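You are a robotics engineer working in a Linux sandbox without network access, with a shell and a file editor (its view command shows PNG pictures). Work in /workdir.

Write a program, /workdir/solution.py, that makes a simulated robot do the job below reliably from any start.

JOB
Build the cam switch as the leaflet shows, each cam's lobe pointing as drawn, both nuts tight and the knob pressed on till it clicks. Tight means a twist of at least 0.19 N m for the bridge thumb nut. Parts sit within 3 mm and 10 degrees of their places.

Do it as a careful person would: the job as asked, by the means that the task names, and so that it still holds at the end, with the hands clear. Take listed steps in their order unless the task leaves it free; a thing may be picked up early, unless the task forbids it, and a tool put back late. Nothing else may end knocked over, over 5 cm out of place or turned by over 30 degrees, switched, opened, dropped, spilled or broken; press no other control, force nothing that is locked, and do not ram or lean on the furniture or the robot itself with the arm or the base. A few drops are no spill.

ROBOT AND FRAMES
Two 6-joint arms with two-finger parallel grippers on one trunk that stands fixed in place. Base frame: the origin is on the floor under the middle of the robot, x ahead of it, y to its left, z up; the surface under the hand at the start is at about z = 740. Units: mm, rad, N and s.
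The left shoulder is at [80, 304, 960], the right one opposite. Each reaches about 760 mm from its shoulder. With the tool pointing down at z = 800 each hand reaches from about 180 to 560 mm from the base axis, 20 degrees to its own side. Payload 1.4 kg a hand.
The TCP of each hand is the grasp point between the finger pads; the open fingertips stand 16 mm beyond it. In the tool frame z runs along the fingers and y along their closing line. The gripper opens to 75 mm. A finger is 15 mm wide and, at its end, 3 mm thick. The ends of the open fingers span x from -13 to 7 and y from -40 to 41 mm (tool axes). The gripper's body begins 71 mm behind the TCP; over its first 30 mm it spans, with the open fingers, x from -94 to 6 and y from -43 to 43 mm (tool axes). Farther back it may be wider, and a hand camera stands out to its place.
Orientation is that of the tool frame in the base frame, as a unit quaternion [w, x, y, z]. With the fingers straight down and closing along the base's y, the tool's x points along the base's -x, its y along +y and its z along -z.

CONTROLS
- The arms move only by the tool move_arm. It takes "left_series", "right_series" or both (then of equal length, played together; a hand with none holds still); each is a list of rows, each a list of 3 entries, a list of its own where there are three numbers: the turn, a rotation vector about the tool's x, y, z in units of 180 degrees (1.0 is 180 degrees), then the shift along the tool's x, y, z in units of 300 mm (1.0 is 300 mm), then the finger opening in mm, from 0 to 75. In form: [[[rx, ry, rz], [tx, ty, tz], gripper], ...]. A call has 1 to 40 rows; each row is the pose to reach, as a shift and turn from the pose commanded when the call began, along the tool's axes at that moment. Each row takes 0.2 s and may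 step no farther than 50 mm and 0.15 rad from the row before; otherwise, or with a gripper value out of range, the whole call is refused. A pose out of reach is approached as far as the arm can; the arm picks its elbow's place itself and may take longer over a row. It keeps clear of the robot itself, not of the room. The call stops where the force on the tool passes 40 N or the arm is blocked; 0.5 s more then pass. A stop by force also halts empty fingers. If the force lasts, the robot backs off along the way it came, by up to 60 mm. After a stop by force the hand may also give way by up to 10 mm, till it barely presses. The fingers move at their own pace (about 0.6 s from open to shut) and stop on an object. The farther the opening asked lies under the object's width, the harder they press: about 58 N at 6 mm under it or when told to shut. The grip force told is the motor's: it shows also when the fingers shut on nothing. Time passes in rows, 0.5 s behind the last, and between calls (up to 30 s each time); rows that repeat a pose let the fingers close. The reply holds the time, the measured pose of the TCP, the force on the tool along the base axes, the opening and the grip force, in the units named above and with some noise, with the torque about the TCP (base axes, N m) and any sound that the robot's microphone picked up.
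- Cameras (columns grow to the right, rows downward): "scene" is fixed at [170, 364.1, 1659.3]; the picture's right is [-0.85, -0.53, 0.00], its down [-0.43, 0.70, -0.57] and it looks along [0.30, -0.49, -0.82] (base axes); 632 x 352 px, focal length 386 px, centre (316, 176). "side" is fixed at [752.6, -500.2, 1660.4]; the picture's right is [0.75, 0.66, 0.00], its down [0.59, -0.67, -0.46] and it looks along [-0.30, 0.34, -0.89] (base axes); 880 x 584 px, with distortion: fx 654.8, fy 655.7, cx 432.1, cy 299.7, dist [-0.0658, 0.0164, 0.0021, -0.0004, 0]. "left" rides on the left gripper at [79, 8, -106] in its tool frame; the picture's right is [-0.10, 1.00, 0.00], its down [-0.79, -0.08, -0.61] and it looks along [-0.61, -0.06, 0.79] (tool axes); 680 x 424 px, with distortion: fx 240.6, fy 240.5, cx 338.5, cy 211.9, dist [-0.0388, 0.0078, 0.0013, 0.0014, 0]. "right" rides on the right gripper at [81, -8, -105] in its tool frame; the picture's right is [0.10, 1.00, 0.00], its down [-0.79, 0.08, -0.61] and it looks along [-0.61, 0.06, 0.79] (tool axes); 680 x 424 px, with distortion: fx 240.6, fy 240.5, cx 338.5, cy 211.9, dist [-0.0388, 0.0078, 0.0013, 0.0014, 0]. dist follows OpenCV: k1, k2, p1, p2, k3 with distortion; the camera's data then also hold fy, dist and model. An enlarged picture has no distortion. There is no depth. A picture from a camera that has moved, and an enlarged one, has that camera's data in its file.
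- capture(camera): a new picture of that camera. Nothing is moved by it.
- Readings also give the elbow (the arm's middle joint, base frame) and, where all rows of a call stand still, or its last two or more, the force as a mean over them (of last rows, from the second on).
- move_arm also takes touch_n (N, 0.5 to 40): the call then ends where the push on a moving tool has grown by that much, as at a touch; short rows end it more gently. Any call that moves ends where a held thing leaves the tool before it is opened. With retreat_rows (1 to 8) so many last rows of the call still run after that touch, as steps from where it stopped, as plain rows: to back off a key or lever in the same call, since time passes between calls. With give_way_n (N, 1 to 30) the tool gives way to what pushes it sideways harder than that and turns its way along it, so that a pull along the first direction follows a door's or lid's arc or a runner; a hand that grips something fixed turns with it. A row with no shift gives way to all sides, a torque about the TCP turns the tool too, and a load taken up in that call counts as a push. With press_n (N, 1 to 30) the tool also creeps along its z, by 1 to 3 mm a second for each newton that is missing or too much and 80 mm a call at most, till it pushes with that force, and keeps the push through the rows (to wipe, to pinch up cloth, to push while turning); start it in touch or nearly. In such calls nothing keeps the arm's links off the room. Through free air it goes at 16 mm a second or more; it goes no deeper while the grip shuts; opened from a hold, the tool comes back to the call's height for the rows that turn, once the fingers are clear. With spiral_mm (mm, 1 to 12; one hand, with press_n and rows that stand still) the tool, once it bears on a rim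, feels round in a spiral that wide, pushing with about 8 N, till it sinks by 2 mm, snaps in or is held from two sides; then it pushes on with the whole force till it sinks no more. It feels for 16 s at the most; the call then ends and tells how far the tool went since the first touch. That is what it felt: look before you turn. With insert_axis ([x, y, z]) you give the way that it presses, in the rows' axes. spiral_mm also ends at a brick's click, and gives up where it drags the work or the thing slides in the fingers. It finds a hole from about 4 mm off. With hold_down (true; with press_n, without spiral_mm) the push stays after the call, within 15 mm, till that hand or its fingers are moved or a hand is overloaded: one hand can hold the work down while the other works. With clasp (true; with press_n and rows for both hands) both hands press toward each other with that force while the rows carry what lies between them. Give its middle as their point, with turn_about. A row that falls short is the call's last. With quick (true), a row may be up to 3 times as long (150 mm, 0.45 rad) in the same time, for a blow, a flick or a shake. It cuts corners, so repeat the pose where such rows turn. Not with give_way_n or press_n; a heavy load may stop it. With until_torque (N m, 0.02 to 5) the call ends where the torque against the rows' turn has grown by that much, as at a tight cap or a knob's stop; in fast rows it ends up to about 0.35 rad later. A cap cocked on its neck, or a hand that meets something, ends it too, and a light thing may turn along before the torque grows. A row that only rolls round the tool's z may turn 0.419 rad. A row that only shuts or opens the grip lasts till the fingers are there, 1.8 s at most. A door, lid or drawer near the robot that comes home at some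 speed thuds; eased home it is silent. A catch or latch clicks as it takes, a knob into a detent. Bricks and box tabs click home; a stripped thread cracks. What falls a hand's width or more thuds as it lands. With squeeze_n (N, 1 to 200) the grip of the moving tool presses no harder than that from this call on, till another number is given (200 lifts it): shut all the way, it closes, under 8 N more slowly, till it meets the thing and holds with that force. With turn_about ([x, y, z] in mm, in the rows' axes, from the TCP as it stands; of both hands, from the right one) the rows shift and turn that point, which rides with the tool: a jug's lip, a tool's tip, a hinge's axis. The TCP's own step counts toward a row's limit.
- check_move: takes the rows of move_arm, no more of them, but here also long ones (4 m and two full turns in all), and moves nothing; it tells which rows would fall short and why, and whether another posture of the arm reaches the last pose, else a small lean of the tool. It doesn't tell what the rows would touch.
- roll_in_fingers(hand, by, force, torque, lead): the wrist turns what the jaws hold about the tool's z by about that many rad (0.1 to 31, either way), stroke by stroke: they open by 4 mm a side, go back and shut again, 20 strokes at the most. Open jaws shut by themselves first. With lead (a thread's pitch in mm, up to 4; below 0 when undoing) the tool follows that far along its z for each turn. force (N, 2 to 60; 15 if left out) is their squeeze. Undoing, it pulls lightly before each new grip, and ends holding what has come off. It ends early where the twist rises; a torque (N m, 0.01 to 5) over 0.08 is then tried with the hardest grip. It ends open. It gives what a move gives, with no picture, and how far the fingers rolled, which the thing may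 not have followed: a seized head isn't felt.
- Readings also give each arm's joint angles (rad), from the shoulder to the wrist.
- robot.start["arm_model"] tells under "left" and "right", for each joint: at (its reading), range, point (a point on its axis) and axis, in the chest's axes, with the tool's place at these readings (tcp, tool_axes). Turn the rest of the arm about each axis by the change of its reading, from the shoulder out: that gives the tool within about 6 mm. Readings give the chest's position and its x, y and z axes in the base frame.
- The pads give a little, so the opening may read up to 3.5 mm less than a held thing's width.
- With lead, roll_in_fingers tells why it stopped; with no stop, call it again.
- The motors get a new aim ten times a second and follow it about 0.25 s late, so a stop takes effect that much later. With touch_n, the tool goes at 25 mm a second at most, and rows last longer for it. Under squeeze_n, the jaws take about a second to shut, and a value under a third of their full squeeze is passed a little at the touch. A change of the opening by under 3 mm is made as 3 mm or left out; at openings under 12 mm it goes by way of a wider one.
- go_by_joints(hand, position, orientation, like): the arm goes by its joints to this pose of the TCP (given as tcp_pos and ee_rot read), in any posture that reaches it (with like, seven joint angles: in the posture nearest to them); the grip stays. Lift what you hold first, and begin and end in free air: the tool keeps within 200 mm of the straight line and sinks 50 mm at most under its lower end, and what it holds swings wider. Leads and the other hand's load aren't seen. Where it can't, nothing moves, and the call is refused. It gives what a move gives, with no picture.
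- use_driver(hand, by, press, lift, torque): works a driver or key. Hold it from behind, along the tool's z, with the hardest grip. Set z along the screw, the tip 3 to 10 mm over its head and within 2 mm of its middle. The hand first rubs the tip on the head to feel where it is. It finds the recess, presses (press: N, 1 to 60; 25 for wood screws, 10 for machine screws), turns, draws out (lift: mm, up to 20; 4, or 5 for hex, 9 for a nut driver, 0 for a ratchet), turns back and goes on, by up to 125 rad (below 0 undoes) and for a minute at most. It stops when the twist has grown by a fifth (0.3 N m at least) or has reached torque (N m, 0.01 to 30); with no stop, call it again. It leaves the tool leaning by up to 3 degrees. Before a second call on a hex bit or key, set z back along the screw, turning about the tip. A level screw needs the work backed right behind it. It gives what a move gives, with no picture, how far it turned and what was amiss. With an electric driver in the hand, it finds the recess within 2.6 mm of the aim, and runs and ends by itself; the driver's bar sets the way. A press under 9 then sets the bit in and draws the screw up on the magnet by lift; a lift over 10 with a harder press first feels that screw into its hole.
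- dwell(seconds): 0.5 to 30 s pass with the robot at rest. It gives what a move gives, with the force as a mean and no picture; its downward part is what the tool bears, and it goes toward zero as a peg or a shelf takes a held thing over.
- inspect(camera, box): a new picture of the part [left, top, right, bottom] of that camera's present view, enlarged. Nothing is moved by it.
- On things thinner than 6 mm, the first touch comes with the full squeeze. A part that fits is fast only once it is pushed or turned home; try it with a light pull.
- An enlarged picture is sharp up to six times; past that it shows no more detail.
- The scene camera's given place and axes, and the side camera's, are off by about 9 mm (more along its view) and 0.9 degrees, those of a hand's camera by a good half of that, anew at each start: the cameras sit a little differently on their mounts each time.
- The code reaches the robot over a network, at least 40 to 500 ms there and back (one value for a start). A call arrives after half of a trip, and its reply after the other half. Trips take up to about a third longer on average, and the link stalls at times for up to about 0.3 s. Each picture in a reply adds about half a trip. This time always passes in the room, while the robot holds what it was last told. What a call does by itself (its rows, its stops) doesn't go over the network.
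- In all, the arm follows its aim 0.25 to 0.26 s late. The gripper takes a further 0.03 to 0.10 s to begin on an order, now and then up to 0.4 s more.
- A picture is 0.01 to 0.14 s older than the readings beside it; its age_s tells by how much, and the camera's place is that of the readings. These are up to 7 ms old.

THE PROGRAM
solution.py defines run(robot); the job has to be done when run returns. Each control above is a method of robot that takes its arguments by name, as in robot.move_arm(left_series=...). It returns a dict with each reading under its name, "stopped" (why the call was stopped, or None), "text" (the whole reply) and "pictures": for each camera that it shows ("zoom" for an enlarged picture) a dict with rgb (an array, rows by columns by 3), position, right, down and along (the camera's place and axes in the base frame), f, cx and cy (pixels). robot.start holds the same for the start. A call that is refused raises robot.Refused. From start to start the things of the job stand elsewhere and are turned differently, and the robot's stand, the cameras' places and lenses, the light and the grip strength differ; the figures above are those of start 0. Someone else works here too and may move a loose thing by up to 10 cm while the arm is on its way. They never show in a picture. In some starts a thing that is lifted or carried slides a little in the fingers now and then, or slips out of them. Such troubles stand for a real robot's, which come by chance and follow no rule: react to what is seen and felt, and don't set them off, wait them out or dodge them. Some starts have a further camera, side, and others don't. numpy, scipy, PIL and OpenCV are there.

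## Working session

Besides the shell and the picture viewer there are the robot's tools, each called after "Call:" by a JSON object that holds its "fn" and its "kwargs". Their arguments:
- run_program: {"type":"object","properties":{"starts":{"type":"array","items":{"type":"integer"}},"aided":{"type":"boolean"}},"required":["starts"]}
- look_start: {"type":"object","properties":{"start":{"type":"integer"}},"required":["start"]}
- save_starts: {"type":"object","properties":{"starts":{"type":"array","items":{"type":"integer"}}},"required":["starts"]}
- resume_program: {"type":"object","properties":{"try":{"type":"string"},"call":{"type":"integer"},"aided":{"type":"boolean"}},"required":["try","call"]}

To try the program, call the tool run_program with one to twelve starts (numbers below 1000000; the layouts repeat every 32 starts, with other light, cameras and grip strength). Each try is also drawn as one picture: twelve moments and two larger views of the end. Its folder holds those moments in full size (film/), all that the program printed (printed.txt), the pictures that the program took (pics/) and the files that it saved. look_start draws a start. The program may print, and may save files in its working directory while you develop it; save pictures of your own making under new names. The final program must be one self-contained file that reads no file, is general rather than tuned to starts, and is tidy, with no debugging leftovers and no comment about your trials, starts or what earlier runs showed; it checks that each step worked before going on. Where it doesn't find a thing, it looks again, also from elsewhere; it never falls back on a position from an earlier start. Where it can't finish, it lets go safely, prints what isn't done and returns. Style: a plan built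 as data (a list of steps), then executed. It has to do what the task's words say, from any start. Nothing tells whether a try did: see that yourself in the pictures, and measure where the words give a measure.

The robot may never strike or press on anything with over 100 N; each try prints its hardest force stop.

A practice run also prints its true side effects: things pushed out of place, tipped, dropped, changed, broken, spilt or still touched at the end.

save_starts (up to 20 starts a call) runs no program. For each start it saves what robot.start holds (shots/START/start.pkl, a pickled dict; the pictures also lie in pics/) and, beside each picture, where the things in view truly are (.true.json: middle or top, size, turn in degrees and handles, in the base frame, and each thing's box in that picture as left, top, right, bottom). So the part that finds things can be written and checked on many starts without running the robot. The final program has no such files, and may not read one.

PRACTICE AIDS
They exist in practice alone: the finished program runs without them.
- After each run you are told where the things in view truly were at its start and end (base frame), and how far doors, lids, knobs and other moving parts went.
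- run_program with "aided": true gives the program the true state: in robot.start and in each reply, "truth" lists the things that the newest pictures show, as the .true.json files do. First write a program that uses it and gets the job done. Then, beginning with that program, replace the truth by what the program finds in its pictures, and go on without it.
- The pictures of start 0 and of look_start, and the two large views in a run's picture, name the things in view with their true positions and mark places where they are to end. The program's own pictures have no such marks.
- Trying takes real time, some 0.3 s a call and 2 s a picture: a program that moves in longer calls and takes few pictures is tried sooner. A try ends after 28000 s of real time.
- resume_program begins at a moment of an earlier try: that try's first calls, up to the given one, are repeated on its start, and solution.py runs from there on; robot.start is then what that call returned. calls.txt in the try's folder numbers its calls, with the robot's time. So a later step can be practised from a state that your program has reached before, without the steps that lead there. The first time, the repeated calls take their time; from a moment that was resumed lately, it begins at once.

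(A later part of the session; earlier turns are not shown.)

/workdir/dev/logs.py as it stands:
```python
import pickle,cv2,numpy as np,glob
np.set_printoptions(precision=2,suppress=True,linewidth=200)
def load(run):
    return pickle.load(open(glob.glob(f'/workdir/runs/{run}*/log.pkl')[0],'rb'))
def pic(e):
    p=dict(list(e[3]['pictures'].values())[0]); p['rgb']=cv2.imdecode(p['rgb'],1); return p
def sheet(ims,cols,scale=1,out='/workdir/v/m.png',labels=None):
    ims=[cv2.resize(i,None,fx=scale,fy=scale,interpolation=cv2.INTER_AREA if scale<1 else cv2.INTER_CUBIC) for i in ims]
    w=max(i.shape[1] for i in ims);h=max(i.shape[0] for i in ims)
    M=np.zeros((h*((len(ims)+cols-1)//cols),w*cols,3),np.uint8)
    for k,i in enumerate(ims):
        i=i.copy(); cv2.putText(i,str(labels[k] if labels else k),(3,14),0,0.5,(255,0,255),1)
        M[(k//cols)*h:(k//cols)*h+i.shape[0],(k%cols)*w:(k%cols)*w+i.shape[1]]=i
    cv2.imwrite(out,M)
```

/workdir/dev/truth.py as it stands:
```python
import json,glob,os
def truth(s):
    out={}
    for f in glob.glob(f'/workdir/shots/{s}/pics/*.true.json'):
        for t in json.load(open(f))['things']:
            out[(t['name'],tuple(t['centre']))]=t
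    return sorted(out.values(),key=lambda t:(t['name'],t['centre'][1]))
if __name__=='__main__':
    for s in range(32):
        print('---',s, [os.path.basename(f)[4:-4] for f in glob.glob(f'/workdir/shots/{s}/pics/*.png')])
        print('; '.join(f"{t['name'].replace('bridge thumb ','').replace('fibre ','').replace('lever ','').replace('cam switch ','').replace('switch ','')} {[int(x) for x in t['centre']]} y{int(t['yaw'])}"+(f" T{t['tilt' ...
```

View /workdir/start0/pics/000_scene.png

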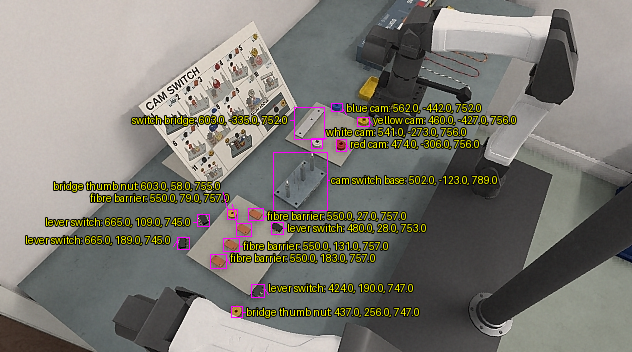

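View /workdir/start0/pics/000_side.png

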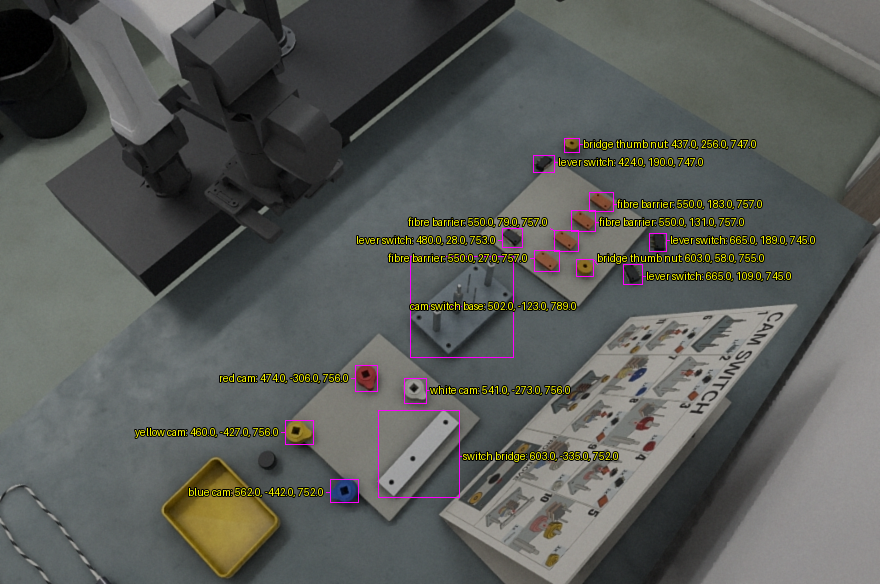

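```bash
cd /workdir; cat dev/b4.py; cat dev/ex_base.py; cat dev/x_pulse.py; python3 dev/truth.py | head -40
```

```text
import sys,time; sys.path.insert(0,'dev')
from logs import *; from kin import *; from vis import *; from ex_base import q2R
from scipy.optimize import least_squares
G={}
for run in ('012_start3','012_start4','012_start14','013_start3','013_start4','013_start17'):
    st,L=load(run)
    for e in L:
        if e[1]=='move_arm': last=e[3]
        if e[0]=='finger' and e[1]=='inspect':
            s=e[2]['camera']; v=View(pic(e)); Tt=T_(q2R(last[s+'_ee_rot']),last[s+'_tcp_pos']); v.T=inv(Tt)@v.T; v.w0=last[s+"_gripper_width"]; v.w_=v.w0 or -2.1; G.setdefault((run.split('_')[1],s),[]).append(v)
D=dict(t0=2.9,t1=6.8,z1=-10,t2=17,x1=7,x2=7,xb=-5,fx=-25,fy=0.,cz=15.,cx=7,gap=0.,tz=16)
def fingers(d,w):
    g=type('g',(),d); m=Model(); m.solid(rect(1,1),500,501)
    for s in(-1,1):
        y=lambda t:s*(w/2+t)
        m.line((g.cx,y(g.t0),g.cz-1.5),(g.x1,y(g.t1),g.z1+2),1,12); m.line((g.x1,y(g.t1),g.z1),(g.x2,y(g.t2),-35),1 ,12)
        m.line((6.4,y(0.5),15.4),(6.4,y(2),15.4),2,3)
        m.line((3,y(g.gap),g.tz),(g.xb+2,y(g.gap),g.tz),1 if w>45 else 0,6); m.line((g.xb-2,y(g.gap),14),(g.fx,y(g.fy),-5),1 if w>45 else 0,12)
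    return m.done()
def pts(m,T,v):
    return v.pix(app(inv(v.T)@T,m.P))
keys=list(G); X={k:np.zeros(6) for k in keys}; free=['t0','t1','z1','t2','xb','fx','fy','gap','tz','x2']
Tof=lambda x:T_(rotv(x[3:]/57.3),x[:3])
for k in keys:
    v=G[k][0]; m=fingers(D,v.w_); c=search(m,[T_(None,np.array([-.55,0,.83])*a) for a in (-9,-6,-3,0,3,6,9)],v,30,1,1)[0][1]; X[k][:3]=app(c,[5,0,10])-[5,0,10]
for it,R in enumerate((10,8,6,4,3,2,2)):
    obs=[]
    for k in keys:
        for v in G[k]:
            m=fingers(D,v.w_); i,P,W,u,n=visible(m,Tof(X[k]),v); pos,S=peaks(v,u,n,R,1); ok=S[:,0]>2; obs.append((k,v,i[ok],n[ok],((u*n).sum(1)+pos[:,0])[ok],W[ok]))
    def res(x):
        ws=x[-len(obs):]; x=x[:-len(obs)]
        d={**D,**dict(zip(free,x))}; xs=dict(zip(keys,x[len(free):].reshape(-1,6))); r=[]; m=fingers(d,50); P0=m.P.copy()
        for (k,v,i,n,tg,W),w in zip(obs,ws):
            m.P=P0+np.outer(np.sign(P0[:,1]),[0,(w-50)/2,0]); r.append([(w-v.w0)*(0.01 if v.w0<1 else 2)])
            e=(pts(m,Tof(xs[k]),v)[i]*n).sum(1)-tg; r.append(np.sign(e)*np.sqrt(W*np.log1p((e/(R/4))**2))*R/4)
        for a in xs.values(): r.append(np.r_[a[:3]/5,a[3:]/0.4])
        return np.concatenate(r)
    s=least_squares(res,np.r_[[D[f] for f in free],np.concatenate([X[k] for k in keys]),[o[1].w_ for o in obs]],max_nfev=8)
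    for o,w in zip(obs,s.x[-len(obs):]): o[1].w_=w
    s.x=s.x[:-len(obs)]
    D.update(zip(free,s.x)); X=dict(zip(keys,s.x[len(free):].reshape(-1,6))); print(np.sqrt((s.fun**2).mean()),{k:round(float(v),2) for k,v in D.items()})
for k in keys: print(k,X[k],[(v.w0,round(float(v.w_-v.w0),2)) for v in G[k]])
pickle.dump((D,X),open('dev/fing.pkl','wb'))
sheet([draw(v,[(fingers(D,v.w_),Tof(X[k]))]) for k in keys[-2:] for v in G[k]][:6],2)
import numpy as np, pickle
from scipy.spatial.transform import Rotation as Rot
def rotv(v):
    a=np.sqrt(v@v)
    if a<1e-12: return np.eye(3)
    k=v/a; K=np.array([[0,-k[2],k[1]],[k[2],0,-k[0]],[-k[1],k[0],0]])
    return np.eye(3)+np.sin(a)*K+(1-np.cos(a))*K@K
def logR(R):
    w=np.array([R[2,1]-R[1,2],R[0,2]-R[2,0],R[1,0]-R[0,1]])/2; s=np.sqrt(w@w); c=(np.trace(R)-1)/2
    if s<1e-7: return w if c>0 else Rot.from_matrix(R).as_rotvec()
    return w*np.arctan2(s,c)/s
IDX=[0,1,3,4,5,6]
class Kin:
    def __init__(s,start,side):
        m=start['arm_model'][side]; C=np.array(start['chest axes']).T; c=np.array(start['chest position'])
        s.at=np.array(m['at'])[IDX]; s.rng=np.array(m['range'])[IDX]
        s.pt=np.array(m['point'])[IDX]@C.T+c; s.ax=np.array(m['axis'])[IDX]@C.T; s.ax/=np.linalg.norm(s.ax,axis=1)[:,None]
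        s.p0=C@np.array(m['tcp'])+c; s.R0=Rot.from_matrix(C@np.array(m['tool_axes']).T).as_matrix()
    def fk(s,q,jac=False):
        R=np.eye(3); t=np.zeros(3); A=[];P=[]
        for i in range(6):
            A.append(R@s.ax[i]); P.append(R@s.pt[i]+t)
            Q=rotv(s.ax[i]*(q[i]-s.at[i])); t=t+R@(s.pt[i]-Q@s.pt[i]); R=R@Q
        p=R@s.p0+t; Rt=R@s.R0
        if not jac: return p,Rt
        A=np.array(A);P=np.array(P)
        return p,Rt,np.vstack([np.cross(A,p-P).T,A.T])
    def ik(s,p,R,q=None,it=60):
        q=s.at.copy() if q is None else np.array(q,float)
        W=np.array([1,1,1,200,200,200.])
        for _ in range(it):
            pp,RR,J=s.fk(q,True); e=np.r_[p-pp,logR(R@RR.T)]*W
            if e@e<1e-4: break
            J=J*W[:,None]; d=np.linalg.solve(J.T@J+np.eye(6)*(10+0.05*e@e),J.T@e)
            q=q+d; q[2]=max(q[2],0.03)
        return q,np.sqrt(e@e)
    def margin(s,q): return np.minimum(q-s.rng[:,0],s.rng[:,1]-q)
DOWN=np.diag([-1.,1,-1])
def Rz(a): return rotv(np.array([0,0,np.radians(a)]))
def Ry(a): return rotv(np.array([0,np.radians(a),0]))
def Rx(a): return rotv(np.array([np.radians(a),0,0]))

import cv2, time
np.set_printoptions(precision=2,suppress=True,linewidth=200)
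def q2R(q): return Rot.from_quat([q[1],q[2],q[3],q[0]]).as_matrix()
def R2q(R):
    q=Rot.from_matrix(R).as_quat(); return [q[3],q[0],q[1],q[2]]
KEYS=('clock','left_','right_','chest ')
def extra(r): return [l for l in r['text'].split('\n') if not l.startswith(KEYS) and 'allow a turn' not in l]
class Arm:
    def __init__(s,robot,side):
        s.r=robot; s.side=side; s.last=robot.start; s.K=Kin(robot.start,side)
        s.p,s.R=s.meas(); s.g=75; s.q=s.qm(); s.verbose=True
    def qm(s): return np.array(s.last[s.side+'_joint angles'])[IDX]
    def meas(s): return np.array(s.last[s.side+'_tcp_pos'],float), q2R(s.last[s.side+'_ee_rot'])
    def ok(s,p,R):
        q,e=s.K.ik(np.array(p,float),R,s.q); return e<0.5 and s.K.margin(q).min()>0.03 and q[2]>0.25
    def send(s,poses,g=None,hold=0,**kw):
        g=s.g if g is None else g
        rows=[[list(logR(s.R.T@R)/np.pi),list(s.R.T@(p-s.p)/300),g] for p,R in poses]
        rows+=[rows[-1]]*hold
        s.last=s.r.move_arm(**{s.side+'_series':rows},**kw)
        s.p,s.R=poses[-1]; s.g=g; pm,Rm=s.meas(); s.q,_=s.K.ik(s.p,s.R,s.qm())
        if s.verbose: print(s.side[0],'t',s.last['clock'],'cmd',s.p,'err',pm-s.p,'rerr',np.degrees(logR(Rm@s.R.T)),'qerr',np.degrees(s.qm()-s.q),'F',s.last[s.side+'_force'],'w',s.last[s.side+'_gripper_width'],extra(s.last) or '')
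        if 'now the measured' in s.last['text']: s.p,s.R=pm,Rm
        return s.last
    def go(s,p,R=None,g=None,step=40,rstep=0.13,**kw):
        R=s.R if R is None else R; p=np.array(p,float)
        if not s.ok(p,R): print('UNREACHABLE',p); return
        rv=logR(s.R.T@R); n=int(max(1,np.ceil(np.linalg.norm(p-s.p)/step),np.ceil(np.linalg.norm(rv)/rstep)))
        return s.send([(s.p+(p-s.p)*k/n,s.R@rotv(rv*k/n)) for k in range(1,n+1)],g,**kw)
    def goj(s,p,R=None,g=None,**kw):
        R=s.R if R is None else R; p=np.array(p,float)
        if not s.ok(p,R): print('UNREACHABLE',p); return
        q1,_=s.K.ik(p,R,s.q); q0,_=s.K.ik(s.p,s.R,s.q)
        for n in range(1,41):
            P=[s.K.fk(q0+(q1-q0)*k/n) for k in range(n+1)]
            if all(np.linalg.norm(a[0]-b[0])<44 and np.linalg.norm(logR(a[1].T@b[1]))<0.135 for a,b in zip(P,P[1:])): break
        return s.send(P[1:-1]+[(p,R)],g,**kw)
def proj(c,P):
    d=np.array(P,float)-c['position']; x=d@c['right']/(d@c['along']); y=d@c['down']/(d@c['along'])
    if 'dist' in c:
        k1,k2,p1,p2,_=c['dist']; r2=x*x+y*y; f=1+k1*r2+k2*r2*r2
        x,y=x*f+2*p1*x*y+p2*(r2+2*x*x), y*f+p1*(r2+2*y*y)+2*p2*x*y
    return np.array([c['cx']+c['f']*x,c['cy']+c.get('fy',c['f'])*y])
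def zoom_at(robot,side,P,z=6,c=None):
    c=c or robot.capture(camera=side)['pictures'][side]
    u,v=proj(c,P); w,h=680/z/2,424/z/2
    u=np.clip(u,w,680-w); v=np.clip(v,h,424-h)
    return robot.inspect(camera=side,box=[u-w,v-h,u+w,v+h])['pictures']['zoom']
CAM={'right':np.array([81,-8,-105.]),'left':np.array([79,8,-106.])}
def view(A,P,pitch,dist,yaw=0,off=18):
    R=Rz(yaw)@Ry(pitch)@DOWN
    d=R@np.array([-np.sin(np.radians(off)),0,np.cos(np.radians(off))])
    p=np.array(P,float)-d*dist-R@CAM[A.side]
    if np.linalg.norm(p-A.p)>60: A.goj(p+[0,0,40],R)
    A.go(p,R,hold=2)
import pickle
class Rec:
    def __init__(s,robot): s.r=robot; s.start=robot.start; s.Refused=robot.Refused; s.log=[]; s.tag=''
    def __getattr__(s,n):
        def f(**kw):
            r=getattr(s.r,n)(**kw); d=dict(r)
            d['pictures']={c:{k:(cv2.imencode('.png',v)[1] if k=='rgb' else v) for k,v in p.items()} for c,p in r.get('pictures',{}).items()}
            s.log.append((s.tag,n,kw,d)); return r
        return f
    def note(s,**kw): s.log.append((s.tag,'note',kw,{}))
    def save(s): pickle.dump((s.start,s.log),open('log.pkl','wb'))
def main(robot):
    rng=np.random.default_rng(0); D=[]
    for side,sg in(('left',1),('right',-1)):
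        C=Chain(robot.start,side)
        def meas(r): w=r[side+'_ee_rot']; return pose(r[side+'_tcp_pos'],Rotation.from_quat(w[1:]+w[:1] if isinstance(w,list) else np.r_[w[1:],w[0]]).as_matrix())
        st={'cmd':meas(robot.start)}
        def send(Q):
            P=[inv(st['cmd'])@C.forward(q) for q in Q]
            r=robot.move_arm(**{side+'_series':[[list(turn_of(T)/np.pi),list(T[:3,3]/300),40] for T in P]}); st['cmd']=C.forward(Q[-1]); return r
        def qm(r): return (np.array(r[side+'_joint angles'])[MOVING_JOINTS]-[0,0,0,0,np.pi/2,0])*[-sg,1,1,1,-sg,-sg]
        for G in (pose([470,170*sg,860],pointing(-60*sg,20)),):
            q0=C.joints(st['cmd']); qg=C.joints(G); r=send([q0+(qg-q0)*k/16 for k in range(1,17)]+[qg]); q=qm(r); print(q-C.joints(meas(r)))
            r=send([q]); q=qm(r)
            for it in range(110):
                hi=np.radians([1.2,3.6,3.0,3.5,4,4]); lo=np.radians([0.3,1.6,1.0,1,1,1])
                sgn=np.where(rng.random(6)<0.5+np.clip(np.degrees(qg-q)/3,-.5,.5),1,-1); A=sgn*rng.uniform(lo,hi)*(rng.random(6)<[.4,.35,.35,.6,.6,.6])
                while norm(C.forward(q+A)[:3,3]-C.forward(q)[:3,3])>40: A*=0.9
                r=send([q+A,q]); q2=qm(r); D.append((side,q,A,q2-q)); q=q2
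            B=np.radians([.25,1.3,.97,.9,.78,.78]); L=[]
            for it in range(30):
                Gg=shifted(G,rng.uniform(-25,25,3))@pose(R=turn(rng.normal(0,0.05,3))); qq=C.joints(Gg); s=np.sign(qq-q)
                r=send([q+B*s+(qq-q)*k for k in(0.25,.5,.75,.9,1,1,1)]+[qq]); q2=qm(r); L.append((qq-q,q2-qq)); q=q2
            robot.note(D=D,L=L,side=side); D=[]
--- 0 ['scene', 'left', 'right', 'side']
blue cam [562, -442, 752] y-124 T18; nut [603, 58, 755] y118; nut [437, 256, 747] y-125; base [502, -123, 789] y-94; barrier [550, 27, 757] y-90; barrier [550, 79, 757] y-90; barrier [550, 131, 757] y-90; barrier [550, 183, 757] y-90; switch [480, 28, 753] y-90; switch [665, 109, 745] y-117; switch [665, 189, 745] y38; switch [424, 190, 747] y0 T17; red cam [474, -306, 756] y-25; bridge [603, -335, 752] y-90; white cam [541, -273, 756] y0; yellow cam [460, -427, 756] y31
--- 1 ['scene', 'left', 'right', 'side']
blue cam [537, -310, 748] y146; nut [594, 190, 755] y174; nut [482, 386, 747] y71; base [502, 37, 789] y-55; barrier [550, 177, 757] y-90; barrier [550, 229, 757] y-90; barrier [550, 281, 757] y-90; barrier [550, 333, 757] y-90; switch [645, 193, 750] y132 T20; switch [467, 202, 753] y160; switch [605, 326, 753] y-173; switch [647, 388, 745] y-29; red cam [474, -138, 756] y69; bridge [606, -195, 752] y-176; white cam [541, -123, 756] y0; yellow cam [484, -226, 756] y119
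--- 2 ['scene', 'left', 'right', 'side']
blue cam [542, -169, 756] y153; nut [426, 321, 751] y110 T49; nut [634, 347, 755] y-3; base [487, 66, 789] y-107; barrier [550, 227, 757] y-90; barrier [550, 279, 757] y-90; barrier [550, 331, 757] y-90; barrier [550, 383, 757] y-90; switch [480, 228, 753] y-90; switch [480, 280, 753] y-90; switch [488, 390, 753] y-36; switch [494, 459, 745] y-130; red cam [477, -73, 756] y0; bridge [603, -135, 752] y-90; white cam [553, -102, 756] y66; yellow cam [477, -277, 748] y118
--- 3 ['scene', 'left', 'right', 'side']
blue cam [478, -262, 748] y-86; nut [644, 199, 749] y89 T11; nut [601, 445, 747] y1; base [542, 85, 789] y-77; barrier [550, 227, 757] y-90; barrier [550, 279, 757] y-90; barrier [550, 331, 757] y-90; barrier [550, 383, 757] y-90; switch [627, 262, 753] y12; switch [480, 332, 753] y-90; switch [429, 343, 751] y139 T23; switch [623, 393, 753] y128; red cam [438, -101, 756] y148; bridge [625, -146, 752] y95; white cam [541, -73, 756] y0; yellow cam [543, -239, 753] y-64 T20
--- 4 ['scene', 'left', 'right', 'side']
blue cam [612, -254, 756] y153; nut [422, 231, 752] y-96 T90; nut [480, 242, 755] y92; base [531, -4, 789] y-83; barrier [550, 127, 757] y-90; barrier [550, 179, 757] y-90; barrier [550, 231, 757] y-90; barrier [550, 283, 757] y-90; switch [598, 129, 753] y-56; switch [424, 287, 747] y-180 T16; switch [570, 330, 745] y-40; switch [504, 343, 745] y-161; red cam [532, -197, 756] y-94; bridge [481, -364, 744] y-8; white cam [584, -195, 756] y-66; yellow cam [443, -286, 756] y-80
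--- 5 ['scene', 'left', 'right', 'side']
blue cam [443, -185, 756] y-167; nut [609, 265, 755] y-90; nut [663, 308, 747] y70; base [535, 92, 789] y-117; barrier [550, 227, 757] y-90; barrier [550, 279, 757] y-90; barrier [550, 331, 757] y-90; barrier [550, 383, 757] y-90; switch [480, 228, 753] y-90; switch [502, 274, 753] y-84; switch [439, 316, 753] y-167; switch [516, 441, 745] y157; red cam [477, -73, 756] y0; bridge [603, -135, 752] y-90; white cam [533, -115, 756] y22; yellow cam [584, -290, 748] y9
--- 6 ['scene', 'left', 'right', 'side']
blue cam [565, -425, 748] y137; nut [630, 86, 755] y-43; nut [608, 241, 755] y55; base [526, -85, 789] y-68; barrier [550, 77, 757] y-90; barrier [550, 129, 757] y-90; barrier [550, 181, 757] y-90; barrier [550, 233, 757] y-90; switch [480, 78, 753] y-90; switch [467, 132, 753] y-79; switch [525, 288, 745] y25; switch [453, 303, 745] y77; red cam [435, -228, 756] y-107; bridge [603, -285, 752] y-90; white cam [526, -267, 756] y154; yellow cam [436, -405, 748] y173
--- 7 ['scene', 'left', 'right', 'side']
blue cam [492, -183, 756] y171; nut [465, 278, 755] y114; nut [661, 439, 747] y98; base [515, 79, 789] y-55; barrier [550, 227, 757] y-90; barrier [550, 279, 757] y-90; barrier [550, 331, 757] y-90; barrier [550, 383, 757] y-90; switch [629, 225, 753] y167; switch [642, 359, 750] y140 T25; switch [427, 379, 751] y-134 T20; switch [558, 451, 745] y-32; red cam [424, -103, 752] y81 T19; bridge [629, -175, 752] y84; white cam [511, -107, 756] y-77; yellow cam [561, -166, 756] y126
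--- 8 ['scene', 'left', 'right', 'side']
blue cam [483, -261, 748] y-23; nut [649, 285, 752] y-89 T90; nut [645, 382, 749] y-51 T10; base [517, 92, 789] y-104; barrier [550, 227, 757] y-90; barrier [550, 279, 757] y-90; barrier [550, 331, 757] y-90; barrier [550, 383, 757] y-90; switch [480, 228, 753] y-90; switch [458, 274, 753] y123; switch [459, 451, 745] y111; switch [547, 459, 745] y46; red cam [436, -94, 756] y-135; bridge [594, -241, 750] y-16 T10; white cam [543, -79, 756] y128; yellow cam [524, -151, 756] y-99
--- 9 ['scene', 'left', 'right', 'side']
blue cam [483, -355, 748] y-95; nut [479, 170, 755] y7; nut [574, 346, 747] y-87; base [490, -9, 789] y-90; barrier [550, 127, 757] y-90; barrier [550, 179, 757] y-90; barrier [550, 231, 757] y-90; barrier [550, 283, 757] y-90; switch [480, 129, 753] y-90; switch [428, 188, 751] y-72 T23; switch [632, 315, 750] y92 T42; switch [459, 319, 750] y148 T19; red cam [477, -173, 756] y0; bridge [633, -241, 752] y-104; white cam [555, -188, 756] y38; yellow cam [597, -387, 748] y-156
--- 10 ['scene', 'left', 'right', 'side']
blue cam [474, -208, 756] y3; nut [606, 231, 755] y-122; nut [442, 362, 755] y-171; base [517, 85, 789] y-56; barrier [550, 227, 757] y-90; barrier [550, 279, 757] y-90; barrier [550, 331, 757] y-90; barrier [550, 383, 757] y-90; switch [480, 228, 753] y-90; switch [480, 280, 753] y-90; switch [548, 433, 745] y-12; switch [447, 450, 745] y-80; red cam [426, -94, 753] y-48 T19; bridge [659, -200, 750] y35 T5; white cam [624, -91, 756] y-63; yellow cam [450, -279, 748] y24
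--- 11 ['scene', 'left', 'right', 'side']
blue cam [508, -295, 756] y0; nut [644, 111, 749] y29 T11; nut [551, 348, 747] y-139; base [507, -37, 789] y-82; barrier [550, 127, 757] y-90; barrier [550, 179, 757] y-90; barrier [550, 231, 757] y-90; barrier [550, 283, 757] y-90; switch [480, 128, 753] y-90; switch [480, 180, 753] y-90; switch [606, 321, 749] y-77 T25; switch [436, 349, 745] y171; red cam [423, -210, 752] y-123 T20; bridge [639, -239, 751] y78 T14; white cam [574, -197, 756] y-71; yellow cam [584, -377, 748] y24
--- 12 ['scene', 'left', 'right', 'side']
blue cam [537, -154, 756] y-138; nut [642, 247, 751] y40 T50; nut [441, 458, 747] y-110; base [484, 75, 789] y-103; barrier [550, 227, 757] y-90; barrier [550, 279, 757] y-90; barrier [550, 331, 757] y-90; barrier [550, 383, 757] y-90; switch [630, 201, 753] y-3; switch [478, 249, 753] y30; switch [567, 446, 745] y-58; switch [652, 457, 745] y158; red cam [477, -73, 756] y0; bridge [630, -220, 752] y-6; white cam [635, -125, 756] y-12; yellow cam [477, -133, 756] y0
--- 13 ['scene', 'left', 'right', 'side']
blue cam [518, -132, 756] y154; nut [631, 202, 755] y-72; nut [613, 444, 747] y-85; base [502, 87, 789] y-107; barrier [550, 227, 757] y-90; barrier [550, 279, 757] y-90; barrier [550, 331, 757] y-90; barrier [550, 383, 757] y-90; switch [480, 228, 753] y-90; switch [428, 316, 751] y59 T23; switch [492, 319, 753] y-104; switch [668, 422, 745] y89; red cam [435, -104, 756] y153; bridge [638, -197, 751] y-79 T16; white cam [541, -73, 756] y0; yellow cam [460, -277, 748] y111
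--- 14 ['scene', 'left', 'right', 'side']
blue cam [668, -73, 748] y33; nut [609, 365, 755] y-90; nut [644, 439, 749] y85 T11; base [496, 162, 789] y-81; barrier [550, 327, 757] y-90; barrier [550, 379, 757] y-90; barrier [550, 431, 757] y-90; barrier [550, 483, 757] y-90; switch [480, 329, 753] y-90; switch [480, 381, 753] y-90; switch [499, 546, 745] y-169; switch [563, 557, 745] y-58; red cam [476, 27, 756] y0; bridge [448, -34, 752] y-11; white cam [540, 27, 756] y0; yellow cam [440, -184, 748] y176
--- 15 ['scene', 'left', 'right', 'side']
blue cam [477, -317, 756] y70; nut [600, 156, 755] y83; nut [632, 293, 755] y119; base [510, -22, 789] y-80; barrier [550, 127, 757] y-90; barrier [550, 179, 757] y-90; barrier [550, 231, 757] y-90; barrier [550, 283, 757] y-90; switch [480, 128, 753] y-90; switch [454, 187, 753] y-136; switch [458, 243, 753] y-50; switch [468, 306, 753] y139; red cam [477, -173, 756] y0; bridge [603, -235, 752] y-90; white cam [541, -173, 756] y0; yellow cam [549, -267, 756] y-164
--- 16 ['scene', 'left', 'right', 'side']
blue cam [453, -160, 756] y-120; nut [481, 283, 755] y73; nut [548, 453, 747] y171; base [494, 76, 789] y-83; barrier [550, 227, 757] y-90; barrier [550, 279, 757] y-90; barrier [550, 331, 757] y-90; barrier [550, 383, 757] y-90; switch [480, 228, 753] y-90; switch [431, 330, 752] y79 T29; switch [630, 438, 745] y129; switch [443, 446, 745] y-125; red cam [477, -73, 756] y0; bridge [626, -173, 752] y-1; white cam [612, -95, 756] y-35; yellow cam [565, -240, 752] y165 T19
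--- 17 ['scene', 'left', 'right', 'side']
blue cam [492, -276, 756] y-94; nut [628, 193, 755] y-61; nut [437, 352, 755] y-115; base [525, 39, 789] y-113; barrier [550, 177, 757] y-90; barrier [550, 229, 757] y-90; barrier [550, 281, 757] y-90; barrier [550, 333, 757] y-90; switch [480, 178, 753] y-90; switch [429, 259, 750] y-14 T33; switch [654, 280, 745] y7; switch [584, 386, 745] y-93; red cam [429, -168, 754] y156 T23; bridge [640, -204, 751] y104 T13; white cam [635, -97, 756] y96; yellow cam [435, -225, 756] y-162
--- 18 ['scene', 'left', 'right', 'side']
blue cam [521, -435, 748] y70; nut [626, 83, 755] y-33; nut [499, 309, 747] y-3; base [544, -62, 789] y-80; barrier [550, 77, 757] y-90; barrier [550, 129, 757] y-90; barrier [550, 181, 757] y-90; barrier [550, 233, 757] y-90; switch [495, 122, 753] y-125; switch [430, 219, 750] y-178 T41; switch [614, 244, 753] y90; switch [563, 304, 745] y5; red cam [477, -223, 756] y0; bridge [603, -285, 752] y-90; white cam [550, -270, 756] y-42; yellow cam [673, -367, 748] y-137
--- 19 ['scene', 'left', 'right', 'side']
blue cam [464, -242, 752] y-140 T19; nut [599, 239, 755] y-49; nut [661, 364, 747] y-90; base [515, 70, 789] y-96; barrier [550, 227, 757] y-90; barrier [550, 279, 757] y-90; barrier [550, 331, 757] y-90; barrier [550, 383, 757] y-90; switch [480, 228, 753] y-90; switch [480, 280, 753] y-90; switch [521, 453, 745] y20; switch [597, 455, 745] y-29; red cam [477, -73, 756] y0; bridge [637, -178, 752] y179 T7; white cam [552, -112, 756] y-133; yellow cam [477, -162, 756] y79
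```

```bash
cd /workdir; cat > /tmp/a.py <<'E'
import sys; sys.path.insert(0,'dev')
import pickle,glob,numpy as np,cv2
np.set_printoptions(precision=4,suppress=True,linewidth=200)
st,L=pickle.load(open(glob.glob('runs/012_start3*/log.pkl')[0],'rb'))
seen=set()
for e in L:
    if e[1] in('inspect','capture'):
        p=list(e[3]['pictures'].values())[0]; im=cv2.imdecode(p['rgb'],1)
        print(e[0],e[1],e[2],im.shape,{k:(np.round(v,4) if k!='model' else v) for k,v in p.items() if k in('f','cx','cy','along','position','age_s')})
        seen.add(1)
        if len(seen)>10: break
print([k for k in st]); print(st['arm_model']['left']['range'])
print(open('shots/3/pics/000_side.true.json').read()[:900] if glob.glob('shots/3/pics/000_side.true.json') else glob.glob('shots/3/*/*'))
E
python3 /tmp/a.py | cut -c1-260 | awk 'NR<=9 || NR>45' | tail -40; ls runs
```

```text
survey capture {'camera': 'right'} (424, 680, 3) {'position': array([ 294.1, -285.8, 1035.8]), 'along': array([ 0.8082,  0.0646, -0.5853]), 'f': np.float64(240.6), 'cx': np.float64(338.5), 'cy': np.float64(211.9), 'age_s': np.float64(0.081)}
survey inspect {'camera': 'right', 'box': [0, 0, 340, 212]} (423, 680, 3) {'position': array([ 294.1, -285.8, 1035.8]), 'along': array([ 0.8082,  0.0647, -0.5853]), 'f': np.float64(453.3), 'cx': np.float64(676.1), 'cy': np.float64(423.1), 'age_s': np.float64(0
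survey inspect {'camera': 'right', 'box': [170, 0, 510, 212]} (423, 680, 3) {'position': array([ 294. , -285.9, 1035.8]), 'along': array([ 0.8082,  0.0647, -0.5853]), 'f': np.float64(458.7), 'cx': np.float64(338.6), 'cy': np.float64(423.1), 'age_s': np.float64
survey inspect {'camera': 'right', 'box': [340, 0, 680, 212]} (423, 680, 3) {'position': array([ 294. , -285.9, 1035.8]), 'along': array([ 0.8081,  0.0647, -0.5854]), 'f': np.float64(457.1), 'cx': np.float64(-0.3), 'cy': np.float64(423.1), 'age_s': np.float64(
finger inspect {'camera': 'right', 'box': [240, 125, 440, 250]} (423, 680, 3) {'position': array([ 297.9, -285.9, 1006. ]), 'along': array([ 0.6195,  0.054 , -0.7831]), 'f': np.float64(804.6), 'cx': np.float64(335.5), 'cy': np.float64(295.0), 'age_s': np.float
finger inspect {'camera': 'right', 'box': [240, 125, 440, 250]} (423, 680, 3) {'position': array([ 298.5, -286.6, 1006.6]), 'along': array([ 0.6168,  0.0543, -0.7853]), 'f': np.float64(804.6), 'cx': np.float64(335.5), 'cy': np.float64(295.0), 'age_s': np.float
survey capture {'camera': 'left'} (424, 680, 3) {'position': array([ 284.3,  290.1, 1036.8]), 'along': array([ 0.8125, -0.0752, -0.5781]), 'f': np.float64(240.6), 'cx': np.float64(338.5), 'cy': np.float64(211.9), 'age_s': np.float64(0.076)}
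survey inspect {'camera': 'left', 'box': [0, 0, 340, 212]} (423, 680, 3) {'position': array([ 284.3,  289.9, 1036.9]), 'along': array([ 0.8127, -0.0749, -0.5779]), 'f': np.float64(453.3), 'cx': np.float64(676.1), 'cy': np.float64(423.1), 'age_s': np.float64(0.
survey inspect {'camera': 'left', 'box': [170, 0, 510, 212]} (423, 680, 3) {'position': array([ 284.4,  289.9, 1036.9]), 'along': array([ 0.8128, -0.0748, -0.5777]), 'f': np.float64(458.7), 'cx': np.float64(338.6), 'cy': np.float64(423.1), 'age_s': np.float64(
views inspect {'camera': 'left', 'box': [np.float64(179.62266294594374), np.float64(80.92600772690149), np.float64(488.71357203685284), np.float64(273.6532804541742)]} (423, 680, 3) {'position': array([ 386.1,  191.6, 1018.3]), 'along': array([ 0.6056, -0.3999
part capture {'camera': 'left'} (424, 680, 3) {'position': array([513.3, 387.6, 879.9]), 'along': array([ 0.8525,  0.0728, -0.5176]), 'f': np.float64(240.6), 'cx': np.float64(338.5), 'cy': np.float64(211.9), 'age_s': np.float64(0.083)}
part inspect {'camera': 'left', 'box': [np.float64(243.20390950906187), np.float64(81.76429681900538), np.float64(413.2039095090619), np.float64(187.76429681900538)]} (423, 680, 3) {'position': array([512.5, 387.3, 878.4]), 'along': array([ 0.8486,  0.072 , -0
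part capture {'camera': 'left'} (424, 680, 3) {'position': array([456.2, 335.7, 911.2]), 'along': array([ 0.6783, -0.0267, -0.7343]), 'f': np.float64(240.6), 'cx': np.float64(338.5), 'cy': np.float64(211.9), 'age_s': np.float64(0.099)}
part inspect {'camera': 'left', 'box': [np.float64(251.04482571923074), np.float64(110.51023114599349), np.float64(421.04482571923074), np.float64(216.5102311459935)]} (423, 680, 3) {'position': array([456.2, 335.7, 911.2]), 'along': array([ 0.6785, -0.0267, -
part capture {'camera': 'left'} (424, 680, 3) {'position': array([392.3, 334. , 909.2]), 'along': array([ 0.6951, -0.0215, -0.7186]), 'f': np.float64(240.6), 'cx': np.float64(338.5), 'cy': np.float64(211.9), 'age_s': np.float64(0.091)}
part inspect {'camera': 'left', 'box': [np.float64(252.85708940149112), np.float64(95.83919612246194), np.float64(422.8570894014911), np.float64(201.83919612246194)]} (423, 680, 3) {'position': array([392.3, 334.1, 909.1]), 'along': array([ 0.6951, -0.0215, -0
part capture {'camera': 'left'} (424, 680, 3) {'position': array([511.5, 277.3, 883. ]), 'along': array([ 0.8378, -0.1281, -0.5308]), 'f': np.float64(240.6), 'cx': np.float64(338.5), 'cy': np.float64(211.9), 'age_s': np.float64(0.105)}
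part inspect {'camera': 'left', 'box': [np.float64(253.60574896698176), np.float64(89.77946437959059), np.float64(423.60574896698176), np.float64(195.7794643795906)]} (423, 680, 3) {'position': array([511.6, 277.3, 883. ]), 'along': array([ 0.8379, -0.1281, -0
part capture {'camera': 'left'} (424, 680, 3) {'position': array([457.9, 245.6, 909.3]), 'along': array([ 0.6529, -0.1662, -0.739 ]), 'f': np.float64(240.6), 'cx': np.float64(338.5), 'cy': np.float64(211.9), 'age_s': np.float64(0.105)}
part inspect {'camera': 'left', 'box': [np.float64(259.1568948873681), np.float64(113.39233170241786), np.float64(429.1568948873681), np.float64(219.39233170241786)]} (423, 680, 3) {'position': array([458. , 245.6, 909.3]), 'along': array([ 0.6531, -0.1661, -0
part capture {'camera': 'left'} (424, 680, 3) {'position': array([340.5, 341.9, 901.7]), 'along': array([ 0.6963,  0.0218, -0.7175]), 'f': np.float64(240.6), 'cx': np.float64(338.5), 'cy': np.float64(211.9), 'age_s': np.float64(0.09)}
part inspect {'camera': 'left', 'box': [np.float64(249.7322735505383), np.float64(100.39901259094083), np.float64(419.7322735505383), np.float64(206.39901259094083)]} (423, 680, 3) {'position': array([340.5, 341.9, 901.7]), 'along': array([ 0.6963,  0.0218, -0
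part capture {'camera': 'left'} (424, 680, 3) {'position': array([488.8, 426.2, 875.1]), 'along': array([ 0.8273,  0.1576, -0.5392]), 'f': np.float64(240.6), 'cx': np.float64(338.5), 'cy': np.float64(211.9), 'age_s': np.float64(0.107)}
part inspect {'camera': 'left', 'box': [np.float64(246.4049368042156), np.float64(91.55328372801864), np.float64(416.4049368042156), np.float64(197.55328372801864)]} (423, 680, 3) {'position': array([488.8, 426.1, 875.1]), 'along': array([ 0.8274,  0.1575, -0.
part capture {'camera': 'left'} (424, 680, 3) {'position': array([519.2, 227. , 858.6]), 'along': array([ 0.8791, -0.2286, -0.4181]), 'f': np.float64(240.6), 'cx': np.float64(338.5), 'cy': np.float64(211.9), 'age_s': np.float64(0.097)}
part inspect {'camera': 'left', 'box': [np.float64(256.22920699639536), np.float64(90.48743681309946), np.float64(426.22920699639536), np.float64(196.48743681309946)]} (423, 680, 3) {'position': array([519.2, 227.1, 858.6]), 'along': array([ 0.8792, -0.2285, -
['stopped', 'text', 'clock', 'left_tcp_pos', 'left_ee_rot', 'left_force', 'left_ft_torque', 'left_gripper_width', 'left_grasp_force', 'left_joint angles', 'left_elbow', 'right_tcp_pos', 'right_ee_rot', 'right_force', 'right_ft_torque', 'right_gripper_width', '
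[[-2.58309, 3.01942], [-1.53589, 2.05949], [0.0, 0.0], [0.03491, 3.05433], [-1.53589, 1.53589], [0.03491, 3.10669], [-2.05949, 2.05949]]
{"time_s": 0.0, "things": [{"name": "cam switch base", "centre": [542.0, 85.0, 789.0], "size": [144.0, 84.0, 99.0], "yaw": -77.0, "tilt": 0, "foot_top_z": [740.0, 839.0], "box": [486, 219, 552, 333]}, {"name": "fibre barrier", "centre": [550.0, 383.0, 757.0], 
003_start0
004_start0
005_start0
005_start11
005_start4
005_start6
006_start0
007_start0
008_start9
009_start9
010_start9
011_start3
012_start14
012_start3
012_start4
013_start17
013_start3
013_start4
014_start17
014_start3
014_start9
```

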